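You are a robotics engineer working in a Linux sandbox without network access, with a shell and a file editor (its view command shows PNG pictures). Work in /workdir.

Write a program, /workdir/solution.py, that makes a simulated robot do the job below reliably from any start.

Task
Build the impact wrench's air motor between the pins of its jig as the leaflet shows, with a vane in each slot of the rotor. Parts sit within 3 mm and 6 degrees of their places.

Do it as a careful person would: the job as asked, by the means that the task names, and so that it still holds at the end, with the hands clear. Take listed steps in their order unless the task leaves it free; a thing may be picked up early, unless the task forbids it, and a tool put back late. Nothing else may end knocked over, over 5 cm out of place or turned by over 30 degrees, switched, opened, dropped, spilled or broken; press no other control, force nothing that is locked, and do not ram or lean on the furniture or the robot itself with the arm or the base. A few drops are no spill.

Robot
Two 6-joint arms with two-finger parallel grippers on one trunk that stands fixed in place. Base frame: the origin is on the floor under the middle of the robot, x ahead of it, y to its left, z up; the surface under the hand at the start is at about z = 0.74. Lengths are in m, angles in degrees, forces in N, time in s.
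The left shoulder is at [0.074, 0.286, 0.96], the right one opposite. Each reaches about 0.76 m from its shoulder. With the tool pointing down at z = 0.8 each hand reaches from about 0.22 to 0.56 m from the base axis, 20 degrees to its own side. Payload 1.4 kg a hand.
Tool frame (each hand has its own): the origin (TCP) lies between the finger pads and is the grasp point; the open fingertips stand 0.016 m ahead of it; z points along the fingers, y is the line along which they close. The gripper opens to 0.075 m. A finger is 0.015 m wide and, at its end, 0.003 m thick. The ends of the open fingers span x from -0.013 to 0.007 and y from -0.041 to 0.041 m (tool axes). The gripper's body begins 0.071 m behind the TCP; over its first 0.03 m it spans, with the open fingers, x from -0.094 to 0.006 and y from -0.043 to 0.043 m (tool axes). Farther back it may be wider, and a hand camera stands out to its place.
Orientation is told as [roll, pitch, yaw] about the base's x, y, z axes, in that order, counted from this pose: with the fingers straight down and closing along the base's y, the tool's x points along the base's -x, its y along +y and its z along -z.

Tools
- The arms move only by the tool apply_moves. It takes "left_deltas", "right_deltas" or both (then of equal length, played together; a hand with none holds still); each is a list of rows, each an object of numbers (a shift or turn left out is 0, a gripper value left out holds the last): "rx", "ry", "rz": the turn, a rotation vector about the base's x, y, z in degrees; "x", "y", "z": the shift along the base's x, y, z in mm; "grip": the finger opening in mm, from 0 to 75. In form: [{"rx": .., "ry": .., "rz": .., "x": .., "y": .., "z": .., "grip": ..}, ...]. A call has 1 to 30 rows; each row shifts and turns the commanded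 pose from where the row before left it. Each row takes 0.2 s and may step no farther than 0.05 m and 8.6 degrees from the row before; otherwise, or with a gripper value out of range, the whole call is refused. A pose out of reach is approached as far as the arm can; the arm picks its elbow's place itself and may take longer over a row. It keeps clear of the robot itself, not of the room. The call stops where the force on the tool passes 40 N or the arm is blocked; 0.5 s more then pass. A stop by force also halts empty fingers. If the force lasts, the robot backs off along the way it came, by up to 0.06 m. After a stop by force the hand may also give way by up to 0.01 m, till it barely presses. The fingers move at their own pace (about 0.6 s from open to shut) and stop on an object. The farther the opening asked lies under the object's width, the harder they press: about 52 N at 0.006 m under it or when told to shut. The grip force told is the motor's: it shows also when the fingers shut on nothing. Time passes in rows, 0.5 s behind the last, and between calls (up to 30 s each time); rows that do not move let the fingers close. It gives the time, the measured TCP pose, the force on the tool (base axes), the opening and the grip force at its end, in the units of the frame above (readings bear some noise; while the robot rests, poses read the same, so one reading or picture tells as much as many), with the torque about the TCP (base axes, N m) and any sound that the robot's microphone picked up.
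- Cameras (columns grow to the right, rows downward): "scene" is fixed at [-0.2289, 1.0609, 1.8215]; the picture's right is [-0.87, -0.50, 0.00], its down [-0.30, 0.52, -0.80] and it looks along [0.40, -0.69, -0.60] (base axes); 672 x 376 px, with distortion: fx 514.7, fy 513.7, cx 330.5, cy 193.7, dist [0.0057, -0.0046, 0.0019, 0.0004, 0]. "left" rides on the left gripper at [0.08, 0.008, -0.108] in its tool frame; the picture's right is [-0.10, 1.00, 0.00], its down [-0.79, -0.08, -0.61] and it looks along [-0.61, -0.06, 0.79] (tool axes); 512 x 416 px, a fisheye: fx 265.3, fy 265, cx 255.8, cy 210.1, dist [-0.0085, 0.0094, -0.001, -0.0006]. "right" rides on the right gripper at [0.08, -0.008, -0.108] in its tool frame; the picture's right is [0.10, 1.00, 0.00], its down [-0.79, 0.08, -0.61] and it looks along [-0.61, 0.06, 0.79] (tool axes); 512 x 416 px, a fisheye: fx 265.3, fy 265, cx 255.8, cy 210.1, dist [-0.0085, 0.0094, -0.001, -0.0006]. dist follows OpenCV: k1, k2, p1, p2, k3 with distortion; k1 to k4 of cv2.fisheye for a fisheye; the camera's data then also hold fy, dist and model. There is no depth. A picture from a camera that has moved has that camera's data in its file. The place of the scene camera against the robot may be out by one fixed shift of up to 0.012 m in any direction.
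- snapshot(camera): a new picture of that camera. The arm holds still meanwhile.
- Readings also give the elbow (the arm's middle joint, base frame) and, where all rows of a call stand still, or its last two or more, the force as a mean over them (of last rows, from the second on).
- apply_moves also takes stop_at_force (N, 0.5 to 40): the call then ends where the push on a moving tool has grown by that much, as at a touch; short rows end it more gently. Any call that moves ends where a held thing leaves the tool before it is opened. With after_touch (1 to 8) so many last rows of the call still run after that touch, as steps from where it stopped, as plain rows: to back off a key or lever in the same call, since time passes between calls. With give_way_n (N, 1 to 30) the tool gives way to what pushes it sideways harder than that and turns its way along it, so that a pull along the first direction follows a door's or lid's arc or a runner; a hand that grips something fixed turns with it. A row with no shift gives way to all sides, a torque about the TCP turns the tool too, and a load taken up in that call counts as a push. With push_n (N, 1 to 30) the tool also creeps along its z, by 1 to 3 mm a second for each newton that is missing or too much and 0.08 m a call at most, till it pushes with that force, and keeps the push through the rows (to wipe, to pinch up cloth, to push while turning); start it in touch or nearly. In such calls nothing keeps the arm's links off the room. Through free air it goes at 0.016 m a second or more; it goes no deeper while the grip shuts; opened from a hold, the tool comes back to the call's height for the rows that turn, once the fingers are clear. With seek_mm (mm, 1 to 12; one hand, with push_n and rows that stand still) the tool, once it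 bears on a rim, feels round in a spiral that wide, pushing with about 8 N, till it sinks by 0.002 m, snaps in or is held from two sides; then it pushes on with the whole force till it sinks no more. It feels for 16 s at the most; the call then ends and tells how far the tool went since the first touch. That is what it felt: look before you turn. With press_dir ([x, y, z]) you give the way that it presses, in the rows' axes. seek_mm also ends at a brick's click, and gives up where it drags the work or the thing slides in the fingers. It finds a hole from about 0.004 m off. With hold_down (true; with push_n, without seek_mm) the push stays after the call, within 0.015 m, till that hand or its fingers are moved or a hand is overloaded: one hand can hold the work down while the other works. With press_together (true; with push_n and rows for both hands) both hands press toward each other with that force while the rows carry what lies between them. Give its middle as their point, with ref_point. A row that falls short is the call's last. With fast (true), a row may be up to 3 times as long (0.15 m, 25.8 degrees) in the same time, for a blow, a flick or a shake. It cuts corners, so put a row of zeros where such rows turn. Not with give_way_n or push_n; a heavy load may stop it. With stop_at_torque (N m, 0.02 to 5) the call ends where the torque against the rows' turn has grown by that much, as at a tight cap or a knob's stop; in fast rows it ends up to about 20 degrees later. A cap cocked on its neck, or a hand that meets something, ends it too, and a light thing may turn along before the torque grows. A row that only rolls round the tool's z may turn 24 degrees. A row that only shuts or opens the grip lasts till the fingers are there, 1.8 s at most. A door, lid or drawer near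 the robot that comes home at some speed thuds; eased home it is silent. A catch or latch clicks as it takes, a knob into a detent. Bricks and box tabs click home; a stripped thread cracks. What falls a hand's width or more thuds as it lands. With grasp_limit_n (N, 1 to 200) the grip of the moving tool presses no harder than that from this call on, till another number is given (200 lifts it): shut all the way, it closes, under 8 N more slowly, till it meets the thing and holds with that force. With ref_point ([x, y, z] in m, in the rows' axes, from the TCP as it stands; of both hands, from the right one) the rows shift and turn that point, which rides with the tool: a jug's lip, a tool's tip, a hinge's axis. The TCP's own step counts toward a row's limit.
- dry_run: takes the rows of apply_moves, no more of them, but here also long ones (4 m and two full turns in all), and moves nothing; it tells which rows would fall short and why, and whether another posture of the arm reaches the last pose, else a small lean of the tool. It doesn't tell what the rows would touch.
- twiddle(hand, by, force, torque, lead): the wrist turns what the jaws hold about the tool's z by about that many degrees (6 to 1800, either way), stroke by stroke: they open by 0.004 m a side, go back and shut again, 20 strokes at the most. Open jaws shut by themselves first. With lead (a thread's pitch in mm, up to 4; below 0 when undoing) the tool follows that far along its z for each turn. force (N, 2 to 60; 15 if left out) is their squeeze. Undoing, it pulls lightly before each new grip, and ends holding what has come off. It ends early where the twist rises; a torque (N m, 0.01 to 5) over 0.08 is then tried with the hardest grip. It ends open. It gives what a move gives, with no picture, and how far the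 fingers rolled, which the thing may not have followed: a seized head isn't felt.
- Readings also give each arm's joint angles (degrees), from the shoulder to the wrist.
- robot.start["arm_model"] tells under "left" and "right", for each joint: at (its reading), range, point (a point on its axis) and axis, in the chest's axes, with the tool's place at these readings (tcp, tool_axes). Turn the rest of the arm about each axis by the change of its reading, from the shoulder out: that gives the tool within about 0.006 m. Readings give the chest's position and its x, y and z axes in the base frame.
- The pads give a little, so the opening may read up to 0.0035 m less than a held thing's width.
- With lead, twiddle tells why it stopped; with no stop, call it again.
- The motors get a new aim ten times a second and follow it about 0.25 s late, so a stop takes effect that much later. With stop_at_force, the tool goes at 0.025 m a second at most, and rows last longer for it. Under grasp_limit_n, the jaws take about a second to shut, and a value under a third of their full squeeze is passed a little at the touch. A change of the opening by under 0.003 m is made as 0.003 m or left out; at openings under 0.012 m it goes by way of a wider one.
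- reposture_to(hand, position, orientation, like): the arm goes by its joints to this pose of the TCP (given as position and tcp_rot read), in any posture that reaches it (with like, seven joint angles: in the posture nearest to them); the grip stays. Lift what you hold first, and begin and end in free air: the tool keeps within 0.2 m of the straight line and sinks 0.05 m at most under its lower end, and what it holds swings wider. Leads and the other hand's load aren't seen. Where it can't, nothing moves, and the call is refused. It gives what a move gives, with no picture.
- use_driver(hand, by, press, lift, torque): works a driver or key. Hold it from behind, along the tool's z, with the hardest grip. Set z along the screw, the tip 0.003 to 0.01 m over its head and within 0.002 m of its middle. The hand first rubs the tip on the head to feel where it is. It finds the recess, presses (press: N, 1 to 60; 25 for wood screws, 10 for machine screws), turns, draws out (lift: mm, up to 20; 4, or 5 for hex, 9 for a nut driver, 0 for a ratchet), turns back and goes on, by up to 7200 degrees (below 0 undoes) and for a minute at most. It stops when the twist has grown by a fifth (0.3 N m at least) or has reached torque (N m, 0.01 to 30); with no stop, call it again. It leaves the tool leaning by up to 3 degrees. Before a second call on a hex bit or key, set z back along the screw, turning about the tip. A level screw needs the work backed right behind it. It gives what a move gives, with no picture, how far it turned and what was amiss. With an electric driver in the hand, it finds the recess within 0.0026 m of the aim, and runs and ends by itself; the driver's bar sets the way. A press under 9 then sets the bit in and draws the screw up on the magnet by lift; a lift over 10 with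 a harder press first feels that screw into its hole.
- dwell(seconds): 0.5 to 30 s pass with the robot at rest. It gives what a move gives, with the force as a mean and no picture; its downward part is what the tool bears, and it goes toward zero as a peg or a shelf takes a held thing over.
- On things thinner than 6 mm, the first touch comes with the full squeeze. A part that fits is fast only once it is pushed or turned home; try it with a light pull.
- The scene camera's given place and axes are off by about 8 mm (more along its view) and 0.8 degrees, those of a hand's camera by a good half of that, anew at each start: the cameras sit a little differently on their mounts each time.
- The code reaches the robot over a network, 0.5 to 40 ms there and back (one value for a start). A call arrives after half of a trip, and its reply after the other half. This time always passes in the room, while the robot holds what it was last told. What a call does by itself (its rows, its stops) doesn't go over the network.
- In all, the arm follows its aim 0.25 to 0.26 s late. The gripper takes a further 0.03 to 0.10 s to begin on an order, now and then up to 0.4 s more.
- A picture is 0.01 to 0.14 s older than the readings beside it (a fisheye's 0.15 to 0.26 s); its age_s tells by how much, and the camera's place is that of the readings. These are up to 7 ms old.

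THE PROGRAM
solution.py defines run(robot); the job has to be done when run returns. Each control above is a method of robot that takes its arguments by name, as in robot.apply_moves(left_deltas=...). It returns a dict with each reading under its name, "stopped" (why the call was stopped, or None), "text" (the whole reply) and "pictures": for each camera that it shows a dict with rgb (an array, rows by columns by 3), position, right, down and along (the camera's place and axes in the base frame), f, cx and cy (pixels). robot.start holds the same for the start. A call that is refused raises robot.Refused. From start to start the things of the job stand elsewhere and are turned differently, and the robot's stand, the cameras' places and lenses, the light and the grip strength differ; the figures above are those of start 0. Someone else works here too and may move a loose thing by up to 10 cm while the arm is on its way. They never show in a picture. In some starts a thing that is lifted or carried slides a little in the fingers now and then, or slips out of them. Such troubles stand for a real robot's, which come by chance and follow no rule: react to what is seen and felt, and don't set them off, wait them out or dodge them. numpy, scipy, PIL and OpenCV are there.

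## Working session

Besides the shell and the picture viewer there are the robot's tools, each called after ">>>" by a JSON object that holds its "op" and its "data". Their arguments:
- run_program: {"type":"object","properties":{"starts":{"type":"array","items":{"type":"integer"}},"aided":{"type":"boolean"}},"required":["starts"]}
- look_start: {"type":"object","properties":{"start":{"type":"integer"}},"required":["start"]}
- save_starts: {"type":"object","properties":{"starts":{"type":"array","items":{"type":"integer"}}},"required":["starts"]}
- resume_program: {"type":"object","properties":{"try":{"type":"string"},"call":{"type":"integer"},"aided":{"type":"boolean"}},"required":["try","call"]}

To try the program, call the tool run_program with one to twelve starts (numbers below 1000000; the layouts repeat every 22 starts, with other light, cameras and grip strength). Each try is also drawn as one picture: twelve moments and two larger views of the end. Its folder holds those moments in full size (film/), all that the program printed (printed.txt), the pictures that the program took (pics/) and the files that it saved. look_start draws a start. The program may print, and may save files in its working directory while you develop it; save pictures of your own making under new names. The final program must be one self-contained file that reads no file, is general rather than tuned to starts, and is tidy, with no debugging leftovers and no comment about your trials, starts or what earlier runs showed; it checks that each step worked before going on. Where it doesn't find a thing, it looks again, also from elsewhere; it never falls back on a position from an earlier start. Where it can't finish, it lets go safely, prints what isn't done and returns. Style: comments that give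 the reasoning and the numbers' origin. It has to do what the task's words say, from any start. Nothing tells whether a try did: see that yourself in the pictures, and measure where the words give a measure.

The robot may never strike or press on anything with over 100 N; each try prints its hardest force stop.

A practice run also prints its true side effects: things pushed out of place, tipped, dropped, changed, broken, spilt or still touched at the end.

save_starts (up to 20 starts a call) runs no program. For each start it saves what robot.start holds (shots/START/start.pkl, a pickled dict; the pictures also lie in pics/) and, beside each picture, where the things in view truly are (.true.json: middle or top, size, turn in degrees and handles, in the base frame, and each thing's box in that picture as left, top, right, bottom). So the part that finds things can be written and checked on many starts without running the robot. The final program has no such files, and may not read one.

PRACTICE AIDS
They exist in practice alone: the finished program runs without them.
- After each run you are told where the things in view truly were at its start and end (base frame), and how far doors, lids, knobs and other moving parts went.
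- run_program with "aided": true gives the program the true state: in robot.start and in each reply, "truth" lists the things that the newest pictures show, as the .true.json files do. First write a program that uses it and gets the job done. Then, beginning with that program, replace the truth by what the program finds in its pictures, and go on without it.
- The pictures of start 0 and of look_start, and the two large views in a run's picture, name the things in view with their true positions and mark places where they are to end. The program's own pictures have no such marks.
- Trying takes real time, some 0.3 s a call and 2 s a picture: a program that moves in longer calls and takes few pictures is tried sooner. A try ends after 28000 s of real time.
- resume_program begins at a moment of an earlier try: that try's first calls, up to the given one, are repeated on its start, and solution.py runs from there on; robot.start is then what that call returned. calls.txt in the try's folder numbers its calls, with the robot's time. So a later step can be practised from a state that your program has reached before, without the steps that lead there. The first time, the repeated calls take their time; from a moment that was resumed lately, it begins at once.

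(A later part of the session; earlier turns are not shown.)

```bash
cd /workdir && cat src/10_geom* src/20_shapes* src/25_parts*
```

```text
from functools import cached_property

import cv2
import numpy as np
from scipy.spatial import ConvexHull
from scipy.spatial.transform import Rotation

# ---------------------------------------------------------------- geometry (mm, degrees)

EX, EY, EZ = np.eye(3)


def unit(v):
    return v / np.maximum(np.linalg.norm(v, axis=-1, keepdims=True), 1e-12)


def turn(vector):
    """Rotation matrix of a rotation vector in degrees."""
    return Rotation.from_rotvec(vector, degrees=True).as_matrix()


def turn_of(matrix):
    return Rotation.from_matrix(matrix).as_rotvec(degrees=True)


def turn_onto(a, b):
    """The smallest rotation that takes direction a to direction b."""
    axis = np.cross(a, b)
    return turn(unit(axis) * np.degrees(np.arctan2(np.linalg.norm(axis), a @ b)))


def heading(v):
    return np.degrees(np.arctan2(v[1], v[0]))


def level(angle):
    """The level unit vector with this heading."""
    return np.array([np.cos(np.radians(angle)), np.sin(np.radians(angle)), 0.0])


def wrap(angle, period=360.0):
    return (angle + period / 2) % period - period / 2


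class Pose:
    """A rigid transform; `pose @ points` maps them from its own frame to its parent's."""

    def __init__(self, p=(0, 0, 0), R=np.eye(3)):
        self.p, self.R = np.array(p, float), np.array(R, float)

    def __matmul__(self, other):
        if isinstance(other, Pose):
            return Pose(self.R @ other.p + self.p, self.R @ other.R)
        return np.asarray(other, float) @ self.R.T + self.p

    def inv(self):
        return Pose(-self.R.T @ self.p, self.R.T)

    def moved(self, shift=(0, 0, 0), by=(0, 0, 0)):
        """Shifted, and turned about its own origin, both along the parent's axes."""
        return Pose(self.p + shift, turn(by) @ self.R)

    def minus(self, other):
        """The shift and the turn that lead from `other` to this pose, as six numbers."""
        return np.r_[self.p - other.p, turn_of(self.R @ other.R.T)]

    @property
    def yaw(self):
        return heading((turn_onto(self.R[:, 2], EZ) @ self.R)[:, 0])

    @property
    def tilt(self):
        return np.degrees(np.arccos(np.clip(self.R[2, 2], -1, 1)))


def upright(p, yaw=0.0):
    return Pose(p, turn(EZ * yaw))


# ---------------------------------------------------------------- shapes: edges to look for, solids that hide them and are in the way

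class Round:
    """A solid cylinder or a tube along z."""

    def __init__(self, radius, z0, z1, centre=(0, 0), bore=0.0, bore_centre=(0, 0)):
        self.radius, self.z0, self.z1, self.bore = radius, z0, z1, bore
        self.centre, self.bore_centre = np.array(centre, float), np.array(bore_centre, float)
        self.points = np.vstack([arc(radius, z, step=7, centre=centre)[:, :3] for z in np.linspace(z0, z1, int((z1 - z0) / 10) + 2)])

    def gap(self, points):
        """About how far points lie outside."""
        sideways = np.linalg.norm(points[..., :2] - self.centre, axis=-1) - self.radius
        return np.maximum(sideways, np.maximum(self.z0 - points[..., 2], points[..., 2] - self.z1))

    def hides(self, points, eye, grow):
        step = eye - points

        def span(radius, centre):
            """The stretch of point + t * step that lies within this radius."""
            o, d = points[:, :2] - centre, step[:, :2]
            a = (d * d).sum(1) + 1e-9
            mid = -(o * d).sum(1) / a
            half = mid ** 2 - ((o * o).sum(1) - radius ** 2) / a
            half = np.where(half > 0, np.sqrt(np.abs(half)), -1.0)
            return mid - half, mid + half

        dz = np.where(np.abs(step[:, 2]) < 1e-6, 1e-6, step[:, 2])
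        ta, tb = (self.z0 - grow - points[:, 2]) / dz, (self.z1 + grow - points[:, 2]) / dz
        t0, t1 = span(self.radius + grow, self.centre)
        t0 = np.maximum(np.maximum(t0, np.minimum(ta, tb)), 0)
        t1 = np.minimum(np.minimum(t1, np.maximum(ta, tb)), 1)
        hit = t0 < t1
        if self.bore:
            b0, b1 = span(self.bore - grow, self.bore_centre)
            hit &= (t0 < b0) | (t1 > b1)
        return hit


class Hull:
    """The convex hull of some corners."""

    def __init__(self, corners):
        hull = ConvexHull(corners)
        self.corners, self.planes = hull.points, np.unique(hull.equations.round(6), axis=0)
        self.sides = {tuple(sorted(pair)) for face in hull.simplices for pair in zip(face, np.roll(face, 1))}

    @property
    def points(self):
        ends = self.corners[np.array(list(self.sides))]
        between = [np.linspace(a, b, min(4, int(np.linalg.norm(b - a) / 25)) + 2)[1:-1] for a, b in ends]
        return np.vstack([self.corners] + between)

    def gap(self, points):
        return (points @ self.planes[:, :3].T + self.planes[:, 3]).max(-1)

    def hides(self, points, eye, grow):
        outside = points @ self.planes[:, :3].T + self.planes[:, 3] - grow
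        rate = (eye - points) @ self.planes[:, :3].T
        t = -outside / np.where(np.abs(rate) < 1e-9, 1e-9, rate)
        return np.where(rate < 0, t, 0).max(1).clip(0) < np.where(rate >= 0, t, 1).min(1).clip(None, 1)


def block(x0, x1, y0, y1, z0, z1):
    return Hull([(x, y, z) for x in (x0, x1) for y in (y0, y1) for z in (z0, z1)])


# An edge is sampled as rows of seven numbers: a point, the edge's direction, and its kind.
# The kind tells what is known of its two sides: seen from the camera, the side to the left
# of the direction is the brighter, the bluer, ... one. (Weights of red, green and blue.)
ANY, BRIGHT, DARK, BLUE, RED, NOT_GREEN = range(6)
KINDS = unit(np.array([(0, 0, 0), (1, 1, 1), (-1, -1, -1), (-0.3, -0.7, 1), (1, -0.8, -0.2), (0.7, -1, 0.3)], np.float32))


def line(a, b, kind=ANY, step=2.0, margin=0.6):
    a, b = np.array(a, float), np.array(b, float)
    length = np.linalg.norm(b - a)
    count = max(2, int(round(length / step)))
    s = np.linspace(margin, length - margin, count)
    return np.c_[a + np.outer(s, (b - a) / length), np.tile(np.r_[(b - a) / length, kind], (count, 1))]


def path(corners, kind=ANY, step=2.0):
    return np.vstack([line(a, b, kind, step) for a, b in zip(corners, corners[1:])])


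def rectangle(x0, x1, y0, y1, z, kind=ANY, step=2.0):
    """Counter-clockwise from above, so that the kind tells of the inside; likewise for arcs."""
    return path([(x0, y0, z), (x1, y0, z), (x1, y1, z), (x0, y1, z), (x0, y0, z)], kind, step)


def arc(radius, z, kind=ANY, first=0.0, last=360.0, step=2.0, centre=(0, 0)):
    count = max(3, int(np.radians(last - first) * radius / step))
    a = np.radians(first + (last - first) * (np.arange(count) + 0.5) / count)
    c, s = np.cos(a), np.sin(a)
    return np.c_[centre[0] + radius * c, centre[1] + radius * s, z + 0 * a, -s, c, 0 * a, kind + 0 * a]


def flanks(radius, z0, z1, eye, kind=ANY, step=2.0, centre=(0, 0)):
    """The two outlines of a cylinder's side as seen from `eye`."""
    to_eye = eye[:2] - centre
    distance = np.linalg.norm(to_eye)
    if distance < 1.2 * radius:
        return np.zeros((0, 7))
    spread = np.degrees(np.arccos(radius / distance))
    left, right = (np.r_[centre, 0] + radius * level(heading(to_eye) + side * spread) for side in (-1, 1))
    return np.vstack([line(left + EZ * z1, left + EZ * z0, kind, step), line(right + EZ * z0, right + EZ * z1, kind, step)])


def placed(edges, pose):
    return np.c_[pose @ edges[:, :3], edges[:, 3:6] @ pose.R.T, edges[:, 6]]


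def spun(edges, angles):
    """Copies of some edges, turned about z."""
    return np.vstack([placed(edges, upright((0, 0, 0), a)) for a in angles])


# ---------------------------------------------------------------- the things, as measured in close-up pictures
# Each stands upright in its own frame, with the origin in the middle of its underside.

def facing(eye, radius, centre=(0, 0)):
    """The headings between which a cylinder's side faces the eye."""
    to_eye = eye[:2] - centre
    spread = np.degrees(np.arccos(min(0.99, radius / max(np.linalg.norm(to_eye), 1e-6))))
    return heading(to_eye) - spread, heading(to_eye) + spread


def off_slots(edges, count, half_width):
    """Without the samples that fall into one of `count` radial slots, the first of which lies along x."""
    angle = wrap(np.degrees(np.arctan2(edges[:, 1], edges[:, 0])), 360 / count)
    return edges[np.hypot(edges[:, 0], edges[:, 1]) * np.abs(np.sin(np.radians(angle))) > half_width + 0.5]


class Shape:
    """`solids` make up a thing's body. `outline` gives the edges that stay put when a round thing
    turns about its axis, `marks` those that go round with it; it looks the same every SYMMETRY degrees."""
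    SYMMETRY = None

    @cached_property
    def points(self):
        return np.vstack([solid.points for solid in self.solids])

    def gap(self, points):
        return np.min([solid.gap(points) for solid in self.solids], axis=0)

    def edges(self, eye):
        return np.vstack([self.outline(eye), self.marks(eye)])


class Only(Shape):
    """A shape with some of its edges."""

    def __init__(self, shape, edges):
        self.solids, self.edges = shape.solids, edges


class Hand(Shape):
    """The gripper in the tool frame, at one opening; `whole` adds what its own camera never sees."""

    def __init__(self, opening, whole=False):
        self.half = opening / 2
        self.solids = [block(-98, 8, -62, 62, -140, -55)]
        for side in (1, -1):
            ends = [(6.5, 16, 2.7), (-6.5, 16, 2.7), (6.5, -10, 7.2), (-26, -10, 7.2)]
            roots = [(6.5, -10, 7.2), (-26, -10, 7.2), (6.5, -50, 23.5), (-58, -37, 18), (6.5, -62, 23.5), (-88, -62, 23.5)]
            for corners in (ends, roots):
                self.solids.append(Hull([(x, side * (self.half + y), z) for x, z, thick in corners for y in (0, thick)]))
        if whole:
            camera = Pose((80, 0, -108), turn(EY * -37.6)) @ block(-16, 16, -26, 26, -30, 5).corners
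            self.solids += [Hull(np.vstack([camera, block(0, 8, -26, 26, -150, -120).corners])), block(-85, -5, -40, 40, -240, -140)]

    def edges(self, eye):
        """The fingers' outlines: their outer edge on the camera's side, the tip, and the far edge of the pad."""
        outer = [(6.5, 22.1, -46), (6.5, 7.2, -10), (6.5, 2.65, 15.8), (6.5, 0.45, 15.8)]
        inner = [(-7.0, 0.45, 15), (-20, 0.45, 0), (-33, 0.45, -20)]
        return np.vstack([path([(x, side * (self.half + y), z) for x, y, z in corners[::side]], DARK)
                          for side in (1, -1) for corners in (outer, inner)])


class Jig(Shape):
    """The blue plate with its seat; the two pins stand on the y axis. FOOT and BRIM are where its chamfered edges show."""
    NAME = "jig"
    HALF_X, HALF_Y, FOOT, BASE = 42.2, 50.15, 1.4, 5.8
    SEAT_R, BRIM, SEAT, HOLE_R = 29.1, 14.5, 16.0, 6.8
    SCREW_X, SCREW_Y, SCREW_Z, SCREW_R = 34.2, 42.25, 8.7, 3.9
    LABEL_0, LABEL_1, LABEL_Y = -40.5, -30.8, 26.3
    PIN_Y, PIN_R, PIN_TOP = 25.6, 1.85, 84.5

    def __init__(self):
        self.solids = [block(-self.HALF_X, self.HALF_X, -self.HALF_Y, self.HALF_Y, 0, self.BASE),
                       Round(self.SEAT_R, 0, self.BRIM, bore=self.HOLE_R)]
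        self.solids += [Round(self.PIN_R, 0, self.PIN_TOP, (0, y)) for y in (-self.PIN_Y, self.PIN_Y)]

    def edges(self, eye):
        rim = rectangle(-self.HALF_X, self.HALF_X, -self.HALF_Y, self.HALF_Y, self.FOOT, BLUE, 2.5)
        rim[np.cross(rim[:, 3:6], eye - rim[:, :3])[:, 2] > 0, 2] = self.BASE  # far sides show their upper edge
        out = [rim, rectangle(self.LABEL_0, self.LABEL_1, -self.LABEL_Y, self.LABEL_Y, self.BASE, BRIGHT, 2.5),
               arc(self.SEAT_R, self.BRIM, step=3), arc(self.HOLE_R, self.BRIM, DARK)]
        out += [arc(self.SCREW_R, self.SCREW_Z, BRIGHT, centre=(a * self.SCREW_X, b * self.SCREW_Y))
                for a in (-1, 1) for b in (-1, 1)]
        out += [flanks(self.PIN_R, self.SEAT + 2, self.PIN_TOP - 3, eye, step=2.5, centre=(0, y))
                for y in (-self.PIN_Y, self.PIN_Y)]
        return np.vstack(out)


class Ring(Shape):
    """What the end plates and the cylinder share: a round outside with two notches on the x axis.
    RADIUS is where the chamfered rims show, LIP where the notches' edges do."""
    RADIUS, LIP, NOTCH_R, NOTCH_HALF = 27.0, 27.45, 23.0, 2.5
    SYMMETRY, BORE_AT = 180, (0.0, 0.0)

    def __init__(self):
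        self.solids = [Round(self.RADIUS, 0, self.HEIGHT, bore=self.BORE, bore_centre=self.BORE_AT)]

    def outline(self, eye):
        first, last = facing(eye, self.RADIUS)
        rim = [arc(self.RADIUS, self.HEIGHT, self.SHOULDER, first, last), arc(self.RADIUS, 0, self.FOOT, first, last),
               arc(self.RADIUS, self.HEIGHT, self.BACK, last, first + 360), flanks(self.RADIUS, 0, self.HEIGHT, eye, self.FOOT)]
        return np.vstack([off_slots(np.vstack(rim), 2, self.NOTCH_HALF), self.face()])

    def marks(self, eye):
        r, y, z = self.NOTCH_R, self.NOTCH_HALF, self.HEIGHT
        x = np.sqrt(self.LIP ** 2 - y ** 2)
        notch = [path([(x, y, z), (r, y, z), (r, -y, z), (x, -y, z)], self.NOTCH, 0.9),
                 line((x, y, 0), (x, y, z), self.NOTCH), line((x, -y, z), (x, -y, 0), self.NOTCH)]
        return spun(np.vstack(notch), (0, 180))


class BlackPlate(Ring):
    NAME, HEIGHT, BORE, LIP = "black end plate", 11.5, 4.9, 27.0
    BACK, SHOULDER, FOOT, NOTCH = DARK, BRIGHT, DARK, ANY

    def face(self):
        return arc(self.BORE, self.HEIGHT, step=1.5)


class BronzePlate(Ring):
    NAME, HEIGHT, BORE, SEAL_IN, SEAL_OUT = "bronze end plate", 12.0, 5.75, 8.14, 12.13
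    BACK, SHOULDER, FOOT, NOTCH = NOT_GREEN, BRIGHT, NOT_GREEN, DARK

    def face(self):
        return np.vstack([arc(self.BORE, self.HEIGHT, DARK), arc(self.SEAL_IN, self.HEIGHT, BRIGHT),
                          arc(self.SEAL_OUT, self.HEIGHT, DARK)])


class Cylinder(Ring):
    """Its bore is off the middle, so that the rotor touches the thick wall."""
    NAME, HEIGHT, BORE, BORE_AT, SYMMETRY = "cylinder", 40.0, 21.15, (0.0, 3.0), 360
    BACK, SHOULDER, FOOT, NOTCH = ANY, BRIGHT, DARK, DARK

    def face(self):
        return np.zeros((0, 7))

    def marks(self, eye):
        return np.vstack([super().marks(eye), arc(self.BORE, self.HEIGHT - 0.5, DARK, centre=self.BORE_AT),
                          arc(self.BORE, 0, BRIGHT, centre=self.BORE_AT)])


class Rotor(Shape):
    """The origin is under the slotted body; the stub hangs below it, the splined shaft stands on it."""
    NAME, SYMMETRY = "rotor", 60
    RADIUS, HEIGHT, SLOT_R, SLOT_HALF = 18.0, 40.0, 6.4, 1.85
    SHAFT_R, SHAFT_TOP, STUB_R, STUB = 5.0, 60.6, 4.5, 11.0

    def __init__(self):
        self.solids = [Round(self.RADIUS, 0, self.HEIGHT), Round(self.SHAFT_R, 0, self.SHAFT_TOP),
                       Round(self.STUB_R, -self.STUB, 0)]

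    def ends(self, eye):
        return np.vstack([flanks(self.SHAFT_R - 0.3, self.HEIGHT, self.SHAFT_TOP, eye), arc(self.SHAFT_R, self.SHAFT_TOP, step=1.5),
                          flanks(self.STUB_R, -self.STUB, 0, eye), arc(self.STUB_R, -self.STUB, step=1.5)])

    def rims(self):
        return off_slots(np.vstack([arc(self.RADIUS, self.HEIGHT), arc(self.RADIUS, 0)]), 6, self.SLOT_HALF)

    def outline(self, eye):
        return np.vstack([self.rims(), flanks(self.RADIUS, 0, self.HEIGHT, eye), self.ends(eye)])

    def edges(self, eye):
        """Without the flanks: they mirror what is behind them, and the nearest slot would be taken for them."""
        return np.vstack([self.rims(), self.ends(eye), self.marks(eye)])

    def marks(self, eye):
        r, y, z = self.SLOT_R, self.SLOT_HALF, self.HEIGHT
        x = np.sqrt(self.RADIUS ** 2 - y ** 2)
        mouth = lambda height: [(x, y, height), (r, y, height), (r, -y, height), (x, -y, height)]
        # An end face shows its slots the less, the more glancing the view; the lower one lies in the shade.
        slot = [line((x, y, 0), (x, y, z), ANY), line((x, -y, z), (x, -y, 0), ANY)]
        steepness = unit(eye - EZ * z)[2]
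        if steepness > 0.2:
            slot.append(path(mouth(z), DARK, max(1.2, 0.22 / steepness ** 2)))
        elif unit(eye)[2] < -0.4:
            slot.append(path(mouth(0)[::-1], ANY, 4))
        slots = spun(np.vstack(slot), range(0, 360, 60))
        # A slot seen from the side is too narrow to show both of its edges.
        aslant = (unit(slots[:, :2]) * unit(eye[:2] - slots[:, :2])).sum(1) < 0.35
        return slots[~(aslant & (np.abs(slots[:, 5]) > 0.5))]


class Vane(Shape):
    """Wide along x, thin along y."""
    NAME = "vane"
    HALF_X, HALF_Y, HEIGHT = 5.5, 1.5, 40.0

    def __init__(self):
        self.solids = [block(-self.HALF_X, self.HALF_X, -self.HALF_Y, self.HALF_Y, 0, self.HEIGHT)]

    def edges(self, eye):
        return box_outline((self.HALF_X, self.HALF_Y, self.HEIGHT), eye, RED, 1.2)


def box_outline(size, eye, kind, step):
    """The edges of a box (half length, half width, height) at which a seen face meets an unseen one."""
    half, middle = np.array(size) * [1, 1, 0.5], EZ * size[2] / 2
    seen = lambda normal: normal @ (eye - middle) > np.abs(normal) @ half
    out = []
    for front in np.vstack([np.eye(3), -np.eye(3)]):
        for back in np.vstack([np.eye(3), -np.eye(3)]):
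            if front @ back == 0 and seen(front) and not seen(back):
                along = np.cross(front, back)
                out.append(line(middle + (front + back - along) * half, middle + (front + back + along) * half, kind, step))
    return np.vstack(out)


class Rack(Shape):
    """The wooden block: six slots that hold a vane each, wide along x, and a hole for the rotor's stub.
    With `vanes`, the vanes in these slots count as part of it."""
    NAME = "rack"
    HALF_X, HALF_Y, HEIGHT, HOLE = 52.0, 82.0, 18.0, (0.0, 48.0)
    SLOTS = [np.array([x, y, 4.0]) for x in (35, 0, -35) for y in (-62, -17)]

    def __init__(self, vanes=()):
        self.vanes = vanes
        self.solids = [block(-self.HALF_X, self.HALF_X, -self.HALF_Y, self.HALF_Y, 0, self.HEIGHT)]
        self.solids += [Hull(Vane().solids[0].corners + slot) for slot in vanes]

    def edges(self, eye):
        top = rectangle(-self.HALF_X, self.HALF_X, -self.HALF_Y, self.HALF_Y, self.HEIGHT, BRIGHT, 4)
        near = np.cross(top[:, 3:6], eye - top[:, :3])[:, 2] < 0
        vanes = [placed(Vane().edges(eye - slot), Pose(slot))[::2] for slot in self.vanes]
        return np.vstack([box_outline((self.HALF_X, self.HALF_Y, self.HEIGHT), eye, RED, 4), top[near], *vanes])


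class Leaflet(Shape):
    """The card behind the jig, which leans back by 27 degrees. Others stand in a row with it, so it is
    taken as a long wall; the origin lies on its front foot."""
    NAME = "leaflet"

    def __init__(self):
        self.solids = [Hull([(x, y, z) for x, z in ((0, 0), (135, 265), (150, 0)) for y in (-450, 650)])]

    def edges(self, eye):
        return line(EY * 170, EY * -110, NOT_GREEN, 3)
```

```bash
cd /workdir && cat src/30_view* src/40_chain*
```

```text
# ---------------------------------------------------------------- pictures

class View:
    """One picture of a hand camera (a fisheye), and the camera's pose."""

    def __init__(self, picture):
        self.rgb = np.asarray(picture["rgb"]).astype(np.float32)
        # The square root evens out the contrast of edges in dark and in bright places.
        self.tone = cv2.GaussianBlur(16 * np.sqrt(self.rgb + 8), (0, 0), 0.7)
        self.slopes = [cv2.Sobel(self.tone, -1, *d, scale=0.125) for d in ((1, 0), (0, 1))]
        self.focal = np.array([picture["f"], picture.get("fy", picture["f"])], float)
        self.middle = np.array([picture["cx"], picture["cy"]], float)
        self.lens = np.r_[np.asarray(picture["dist"], float)[3::-1], 1.0]
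        axes = np.column_stack([picture["right"], picture["down"], picture["along"]])
        self.told = Pose(1000 * np.asarray(picture["position"]), Rotation.from_matrix(axes).as_matrix())
        self.pose, self.tool, self.hand, self.anchored = self.told, None, [], False

    def place(self, tool, mount, carried):
        """Sets where the tool was; `carried` lists the (shape, pose) of what rode on it."""
        self.tool, self.pose = tool, tool @ mount
        self.hand = [(shape, tool @ pose) for shape, pose in carried]

    @cached_property
    def colours(self):
        """Logarithms of red to green, of blue to green, and of green, each counted from the green table's.
        That takes out the light and the camera's cast."""
        red, green, blue = np.log(cv2.GaussianBlur(self.rgb, (0, 0), 0.8) + 6).transpose(2, 0, 1)
        colours = np.stack([red - green, blue - green, green], -1)
        lit = colours[green > np.median(green)]
        greenness = -np.maximum(lit[:, 0], lit[:, 1])
        return colours - np.median(lit[greenness > np.percentile(greenness, 80)], axis=0)

    def pixels(self, points):
        q = (points - self.pose.p) @ self.pose.R
        r = np.maximum(np.hypot(q[..., 0], q[..., 1]), 1e-9)
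        angle = np.arctan2(r, q[..., 2])
        return q[..., :2] * (angle * np.polyval(self.lens, angle ** 2) / r)[..., None] * self.focal + self.middle

    def rays(self, pixels):
        q = (np.asarray(pixels, float) - self.middle) / self.focal
        r = np.maximum(np.linalg.norm(q, axis=-1), 1e-9)
        angle = r
        for _ in range(4):
            angle = r / np.polyval(self.lens, angle ** 2)
        return np.concatenate([q * (np.sin(angle) / r)[..., None], np.cos(angle)[..., None]], -1) @ self.pose.R.T

    def shows(self, pixels, margin=4):
        """Inside the frame, and inside the lens's image circle (275 px across its radius)."""
        height, width = self.rgb.shape[:2]
        return ((pixels > margin).all(-1) & (pixels < np.array([width, height]) - 1 - margin).all(-1)
                & (np.linalg.norm(pixels - self.middle, axis=-1) < 272 - margin))

    def sample(self, image, pixels):
        flat = pixels.reshape(len(pixels), -1, 2).astype(np.float32)
        values = cv2.remap(image, flat, None, cv2.INTER_CUBIC, borderMode=cv2.BORDER_REPLICATE)
        return values.reshape(pixels.shape[:-1] + image.shape[2:])

    def trace(self, edges):
        """Where edges lie in the picture, and the unit vector from each toward its left side."""
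        at = self.pixels(edges[:, :3])
        along = unit(self.pixels(edges[:, :3] + 0.1 * edges[:, 3:6]) - at)
        return at, along[:, ::-1] * [1, -1]

    def per_mm(self, points, directions):
        """How many pixels each point moves along its direction in the picture for 1 mm along x, y and z."""
        at = self.pixels(points)
        return np.column_stack([((self.pixels(points + 0.1 * e) - at) * directions).sum(1) for e in (EX, EY, EZ)]) / 0.1

    def find_edges(self, at, across, kinds, reach):
        """How far across (px) the nearest clear edge lies from each place, and its contrast."""
        offsets = np.arange(-reach - 1.5, reach + 1.6, 0.5)
        grid = at[:, None] + offsets[None, :, None] * across[:, None]
        along = (across[:, ::-1] * [-1, 1])[:, None]
        profile = sum(self.sample(self.tone, grid + s * along) for s in (-1, 0, 1)) / 3
        slope = contrast(profile[:, 2:] - profile[:, :-2], kinds)
        before, here, after = slope[:, :-2], slope[:, 1:-1], slope[:, 2:]
        offsets = offsets[2:-2]
        merit = np.where((here >= before) & (here > after), here / (here + 10), 0)
        merit = merit * np.exp(-0.5 * (offsets / (0.7 * reach + 0.3)) ** 2)
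        best = (np.arange(len(at)), merit.argmax(1))
        bend = np.maximum(2 * here[best] - before[best] - after[best], 1e-6)
        fine = np.clip((after[best] - before[best]) / (2 * bend), -0.5, 0.5)
        return offsets[best[1]] + 0.5 * fine, np.where(merit[best] > 0, here[best], 0)


def pixels_for(view, point, length):
    """About how many pixels a length spans at this point."""
    return int(np.clip(view.focal[0] * length / np.linalg.norm(point - view.pose.p), 5, 32))


def contrast(change, kinds):
    """How much of a change of colour (edges first, colours last) is of each edge's kind."""
    shape = (-1,) + (1,) * (change.ndim - 2)
    signed = (change * KINDS[kinds.astype(int)].reshape(shape + (3,))).sum(-1)
    return np.where(kinds.reshape(shape) == ANY, np.linalg.norm(change, axis=-1), np.maximum(signed, 0))


def hidden(points, eye, things, grow):
    """Which points one of the (shape, pose) things hides from `eye`."""
    out = np.zeros(len(points), bool)
    for shape, pose in things:
        back = pose.inv()
        local, local_eye = back @ points, back @ eye
        for solid in shape.solids:
            out |= solid.hides(local, local_eye, grow)
    return out


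def visible_edges(view, shape, pose, others=()):
    """The edges of a shape (in its own frame) that the camera should see."""
    edges = shape.edges(pose.inv() @ view.pose.p)
    points = pose @ edges[:, :3]
    keep = view.shows(view.pixels(points)) & ~hidden(points, view.pose.p, [(shape, pose)], -0.3)
    # Other things are taken a little larger, so that their outlines are not mistaken for this one's.
    keep &= ~hidden(points, view.pose.p, view.hand + list(others), 0.8)
    return edges[keep]


def edge_equations(view, edges, origin, reach):
    """For edges placed in the room: how far (px) the picture wants each moved, how the six
    numbers of a move about `origin` do that, and how clear each edge is (0 to 1)."""
    at, across = view.trace(edges)
    offset, strength = view.find_edges(at, across, edges[:, 6], reach)
    slope = view.per_mm(edges[:, :3], across)
    rows = np.c_[slope, np.radians(np.cross(edges[:, :3] - origin, slope))]
    return offset, rows, strength ** 2 / (strength ** 2 + 3.0 ** 2)


def covariance(spread):
    """Of a pose, from six deviations along the room's axes (or a covariance already)."""
    return np.diag(np.square(spread, dtype=float)) if np.ndim(spread) == 1 else spread


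def along(shift, by):
    """The covariance of a pose that may be off by this move."""
    return np.outer(np.r_[shift, by], np.r_[shift, by])


class Fit:
    """A pose found in a picture. `score` is the share of the expected edges that were there,
    `count` how many were expected, `information` the inverse covariance that they give."""

    def __init__(self, pose, score=0.0, count=0, information=np.zeros((6, 6))):
        self.pose, self.score, self.count, self.information = pose, score, count, information


def fit(views, shape, pose, spread, others=(), reaches=(4, 3, 2, 1.5, 1.2), expected=None):
    """Moves a shape till its edges lie on those of a view, or of a list of views.

    `spread` tells how far it may lie from `expected`.
    """
    expected = expected or pose
    prior = np.linalg.inv(covariance(spread))
    for reach in reaches:
        sights = [(view, placed(visible_edges(view, shape, pose, others), pose)) for view in np.atleast_1d(views)]
        equations = [edge_equations(view, edges, pose.p, reach) for view, edges in sights if len(edges) >= 8]
        if not equations:
            return Fit(pose)
        offset, rows, clear = (np.concatenate(parts) for parts in zip(*equations))
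        pull, step = prior @ expected.minus(pose), np.zeros(6)
        for scale in (0.6, 0.4, 0.3, 0.3):
            weight = clear / (1 + ((offset - rows @ step) / (scale * reach)) ** 2) ** 2
            # Neighbouring samples err together, so each counts as if good to 1 px only.
            information = rows.T @ (rows * weight[:, None])
            step = np.linalg.solve(information + prior, rows.T @ (weight * offset) + pull)
        pose = pose.moved(step[:3], step[3:])
    score = np.mean(clear * np.exp(-0.5 * ((offset - rows @ step) / 0.6) ** 2))
    return Fit(pose, score, len(rows), information)


def slide_to_edges(view, shape, pose, spread, others, radius, keep):
    """The best few poses among those that differ from `pose` by a shift in the picture of up to `radius` px, with their merits."""
    edges = placed(visible_edges(view, shape, pose, others), pose)
    if len(edges) < 8:
        return []
    edges = edges[::max(1, len(edges) // 150)]
    at, across = view.trace(edges)
    gx, gy = view.slopes
    steps = np.arange(-radius, radius + 1)
    u = np.clip(np.round(at[:, 0, None, None]).astype(int) + steps[None, None, :], 0, gx.shape[1] - 1)
    v = np.clip(np.round(at[:, 1, None, None]).astype(int) + steps[None, :, None], 0, gx.shape[0] - 1)
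    nx, ny = (across[:, k, None, None, None].astype(np.float32) for k in (0, 1))
    su, sv = gx[v, u], gy[v, u]
    with_it, against = contrast(su * nx + sv * ny, edges[:, 6]), np.linalg.norm(su * ny - sv * nx, axis=3)
    merit = (np.maximum(with_it - against, 0) / (with_it + 4)).mean(0)
    peaks = np.argwhere(merit == cv2.dilate(merit, np.ones((5, 5))))
    peaks = peaks[np.argsort(-merit[tuple(peaks.T)])[:keep]]
    middle = edges[:, :3].mean(0)
    rays = view.rays(view.pixels(middle) + steps[peaks[:, ::-1]])
    # Along each ray, the place that the spread makes likeliest.
    weighted = np.linalg.solve(covariance(spread)[:3, :3], rays.T).T
    distances = weighted @ (middle - view.pose.p) / (weighted * rays).sum(1)
    return [Fit(pose.moved(view.pose.p + distance * ray - middle), merit[tuple(peak)]) for distance, ray, peak in zip(distances, rays, peaks)]


def best(fits):
    return max(fits, key=lambda found: found.score, default=Fit(Pose()))


def ranked(fits, count):
    return sorted(fits, key=lambda found: -found.score)[:count]


def search(view, shape, poses, spread, others=(), radius=12, keep=2):
    """The best fit that starts within `radius` px of one of these poses."""
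    starts = [start for pose in poses for start in slide_to_edges(view, shape, pose, spread, others, radius, keep)]
    rough = [fit(view, shape, start.pose, spread, others, (4, 2.5, 1.5)) for start in ranked(starts, 6)]
    return best(fit(view, shape, found.pose, spread, others, (2.5, 1.5, 1.2, 1.2)) for found in ranked(rough, 3))


def spin_to_marks(view, shape, pose, others, within=180.0, keep=2):
    """The best few of the poses that differ from `pose` by a turn about the shape's axis."""
    within = min(within, shape.SYMMETRY / 2)
    poses = [pose @ upright((0, 0, 0), angle) for angle in np.arange(-within, within, 3.0)]
    marks = [placed(shape.marks(turned.inv() @ view.pose.p), turned) for turned in poses]
    edges, owner = np.vstack(marks), np.repeat(np.arange(len(poses)), [len(some) for some in marks])
    seen = view.shows(view.pixels(edges[:, :3])) & ~hidden(edges[:, :3], view.pose.p, view.hand + list(others), 0.8)
    seen &= np.concatenate([~hidden(some[:, :3], view.pose.p, [(shape, turned)], -0.3) for some, turned in zip(marks, poses)])
    if not seen.any():
        return [pose]
    offset, strength = view.find_edges(*view.trace(edges[seen]), edges[seen, 6], 2)
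    there = strength / (strength + 6) * np.exp(-0.5 * (offset / 1.2) ** 2)
    merit = np.bincount(owner[seen], there, len(poses)) / (np.bincount(owner[seen], minlength=len(poses)) + 10)
    peaks = np.flatnonzero((merit >= np.roll(merit, 1)) & (merit >= np.roll(merit, -1)))
    return [poses[k] for k in peaks[np.argsort(-merit[peaks])[:keep]]]


def locate(view, shape, poses, spread, others=(), radius=12, within=180.0):
    """Like `search`; a round thing may also be turned about its axis by up to `within`."""
    if not shape.SYMMETRY:
        return search(view, shape, poses, spread, others, radius)
    rough = search(view, Only(shape, shape.outline), poses, spread, others, radius)
    if rough.score < 0.3:
        return rough
    spread = covariance(spread) + along(np.zeros(3), 5 * rough.pose.R[:, 2])
    return best(fit(view, shape, pose, spread, others, (2.5, 2, 1.5, 1.2, 1.2))
                for pose in spin_to_marks(view, shape, rough.pose, others, within))


def measure_mount(picture, told):
    """Where a hand's camera truly sits in the tool frame, from the outlines of the open fingers.

    It is off by some millimetres and tenths of a degree. The fingers are tried at several distances,
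    since their two edges are easily mixed up.
    """
    view, hand = View(picture), Hand(OPEN)
    view.pose, hand.solids = told, []
    spread = [4, 4, 4, 0.45, 0.45, 0.45]
    starts = [start for depth in (-10, -5, 0, 5, 10)
              for start in slide_to_edges(view, hand, Pose(depth * told.R[:, 2]), spread, (), 30, 1)]
    found = best(fit(view, hand, start.pose, spread, (), (6, 4, 3, 2, 1.5, 1.2), Pose()) for start in starts)
    return Fit(found.pose.inv() @ told, found.score)


class Plan:
    """What some views show of the level plane at one height, as a map with 2 mm cells.

    `test` picks out colours; `marked` tells for each cell what share of the views that see it show
    such a colour. A view doesn't see a cell if its line of sight meets something that is known.
    """
    CELL = 2.0

    def __init__(self, views, corner, size, height, known, test):
        x, y = np.meshgrid(*(np.arange(low, low + length, self.CELL) for low, length in zip(corner, size)), indexing="ij")
        self.points = np.stack([x, y, height + 0 * x], -1)
        seeing, marking = np.zeros(x.shape), np.zeros(x.shape)
        for view in views:
            eye, pixels = view.pose.p, view.pixels(self.points)
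            feet = eye + (self.points[::2, ::2] - eye) * eye[2] / max(eye[2] - height, 1)
            covered = hidden(feet.reshape(-1, 3), eye, view.hand + known, 2.5).reshape(feet.shape[:2])
            seen = view.shows(pixels) & ~covered.repeat(2, 0).repeat(2, 1)[:len(x), :x.shape[1]]
            seeing += seen
            marking += seen & test(*np.moveaxis(view.sample(view.colours, pixels), -1, 0))
        self.seen, self.marked = seeing > 0, marking / np.maximum(seeing, 1)

    def at(self, cells, points):
        index = np.round((points[..., :2] - self.points[0, 0, :2]) / self.CELL).astype(int)
        return cells[tuple(np.moveaxis(np.clip(index, 0, np.array(cells.shape) - 1), -1, 0))]

    def share(self, kernel):
        """How much of what is seen of a kernel around each cell is marked; mostly unseen counts as little."""
        weights = (kernel / kernel.sum()).astype(np.float32)
        total = lambda cells: cv2.filter2D(cells.astype(np.float32), -1, weights, borderType=cv2.BORDER_CONSTANT)
        return total(self.marked) / np.maximum(total(self.seen), 0.45)

    def spots(self, shape, yaws, count):
        """Poses on the table at which a shape's footprint is marked and a band around it is not, the clearest first."""
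        reach = self.CELL * (np.linalg.norm(shape.points[:, :2], axis=1).max() // self.CELL + 8)
        steps = np.arange(-reach, reach + 1, self.CELL)
        around = np.stack(np.meshgrid(steps, steps, [2.0], indexing="ij"), -1)[:, :, 0]
        gaps = [shape.gap(upright((0, 0, 0), -yaw) @ around) for yaw in yaws]
        merits = np.array([self.share(gap < 0) - 1.3 * self.share((gap > 2) & (gap < 14)) for gap in gaps])
        merit = cv2.GaussianBlur(merits.max(0), (0, 0), 1.5)
        peaks = np.argwhere((merit == cv2.dilate(merit, np.ones((21, 21)))) & (merit > 0.08))
        return [upright(self.points[i, j] * [1, 1, 0], yaws[merits[:, i, j].argmax()])
                for i, j in peaks[np.argsort(-merit[tuple(peaks.T)])[:count]]]

# ---------------------------------------------------------------- an arm's joints

def angle_about(axis, a, b):
    """The angle from a to b about an axis that is square to both."""
    return np.degrees(np.arctan2((np.cross(a, b) * axis).sum(-1), (a * b).sum(-1)))


class Chain:
    """The arm as the robot tells it: a waist, three parallel joints (shoulder, elbow, wrist),
    a sideways joint, and the tool's roll, whose axes meet."""
    # Close to a straight elbow (14 degrees) the tool lies centimetres from where it is read.
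    LEAST_ELBOW = 30.0

    def __init__(self, model, chest):
        used = [0, 1, 3, 4, 5, 6]  # the model lists a seventh joint that these arms lack
        mirrored = np.sign(model["axis"][0][2])  # the left arm counts three of its joints the other way
        signs = np.array([mirrored, 1, 1, 1, mirrored, mirrored])[:, None]
        self.at = np.array(model["at"])[used] * signs[:, 0]
        self.low, self.high = np.sort(np.array(model["range"])[used] * signs).T
        self.low[2] = self.LEAST_ELBOW
        self.points = chest @ (1000 * np.array(model["point"])[used])
        self.axes = unit(np.array(model["axis"])[used] * signs) @ chest.R.T
        self.tool = chest @ Pose(1000 * np.array(model["tcp"]), Rotation.from_matrix(np.transpose(model["tool_axes"])).as_matrix())
        waist, shoulder, elbow, wrist, sideways, roll = self.points
        centre = roll + (sideways - roll) @ self.axes[5] * self.axes[5]
        self.centre = self.tool.inv() @ centre
        self.shoulder = np.linalg.norm((shoulder - waist)[:2]), shoulder[2]
        self.links = np.linalg.norm([elbow - shoulder, wrist - elbow, centre - wrist], axis=1)
        self.zero = self.at - self._angles(self.tool.p, self.tool.R)

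    def forward(self, joints):
        """The tool's pose, and a point on each joint's axis with its direction."""
        pose, points, axes = Pose(), [], []
        for point, axis, R in zip(self.points, self.axes, turn(self.axes * (joints - self.at)[:, None])):
            points.append(pose @ point)
            axes.append(pose.R @ axis)
            pose = pose @ Pose(point - R @ point, R)
        return pose @ self.tool, np.array(points), np.array(axes)

    def _angles(self, p, R):
        upper, fore, drop = self.links
        centre = p + R @ self.centre - self.points[0] * [1, 1, 0]
        outward = unit(centre * [1, 1, 0])
        across = np.cross(EZ, outward)
        sideways = unit(np.cross(across, R[..., 2]))
        down = np.cross(sideways, across)
        span = centre - drop * down - outward * self.shoulder[0] - EZ * self.shoulder[1]
        length = np.linalg.norm(span, axis=-1)
        bend = np.arccos(np.clip((length ** 2 - upper ** 2 - fore ** 2) / (2 * upper * fore), -1, 1))
        shoulder = angle_about(across, EZ, span) - np.degrees(np.arctan2(fore * np.sin(bend), upper + fore * np.cos(bend)))
        wrist = angle_about(across, -EZ, down) - shoulder - np.degrees(bend)
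        return np.stack([angle_about(EZ, EX, outward), shoulder, np.degrees(bend), wrist,
                         angle_about(sideways, down, R[..., 2]), angle_about(R[..., 2], sideways, R[..., 0])], -1)

    def inverse(self, p, R):
        """The joint angles for one tool pose or for many; a pose too far away gets a straight elbow."""
        middle = (self.low + self.high) / 2
        return middle + wrap(self.zero + self._angles(p, R) - middle)

    def room(self, joints):
        """How many degrees are left to the nearest end of a joint's range."""
        return np.minimum(joints - self.low, self.high - joints).min(-1)
```

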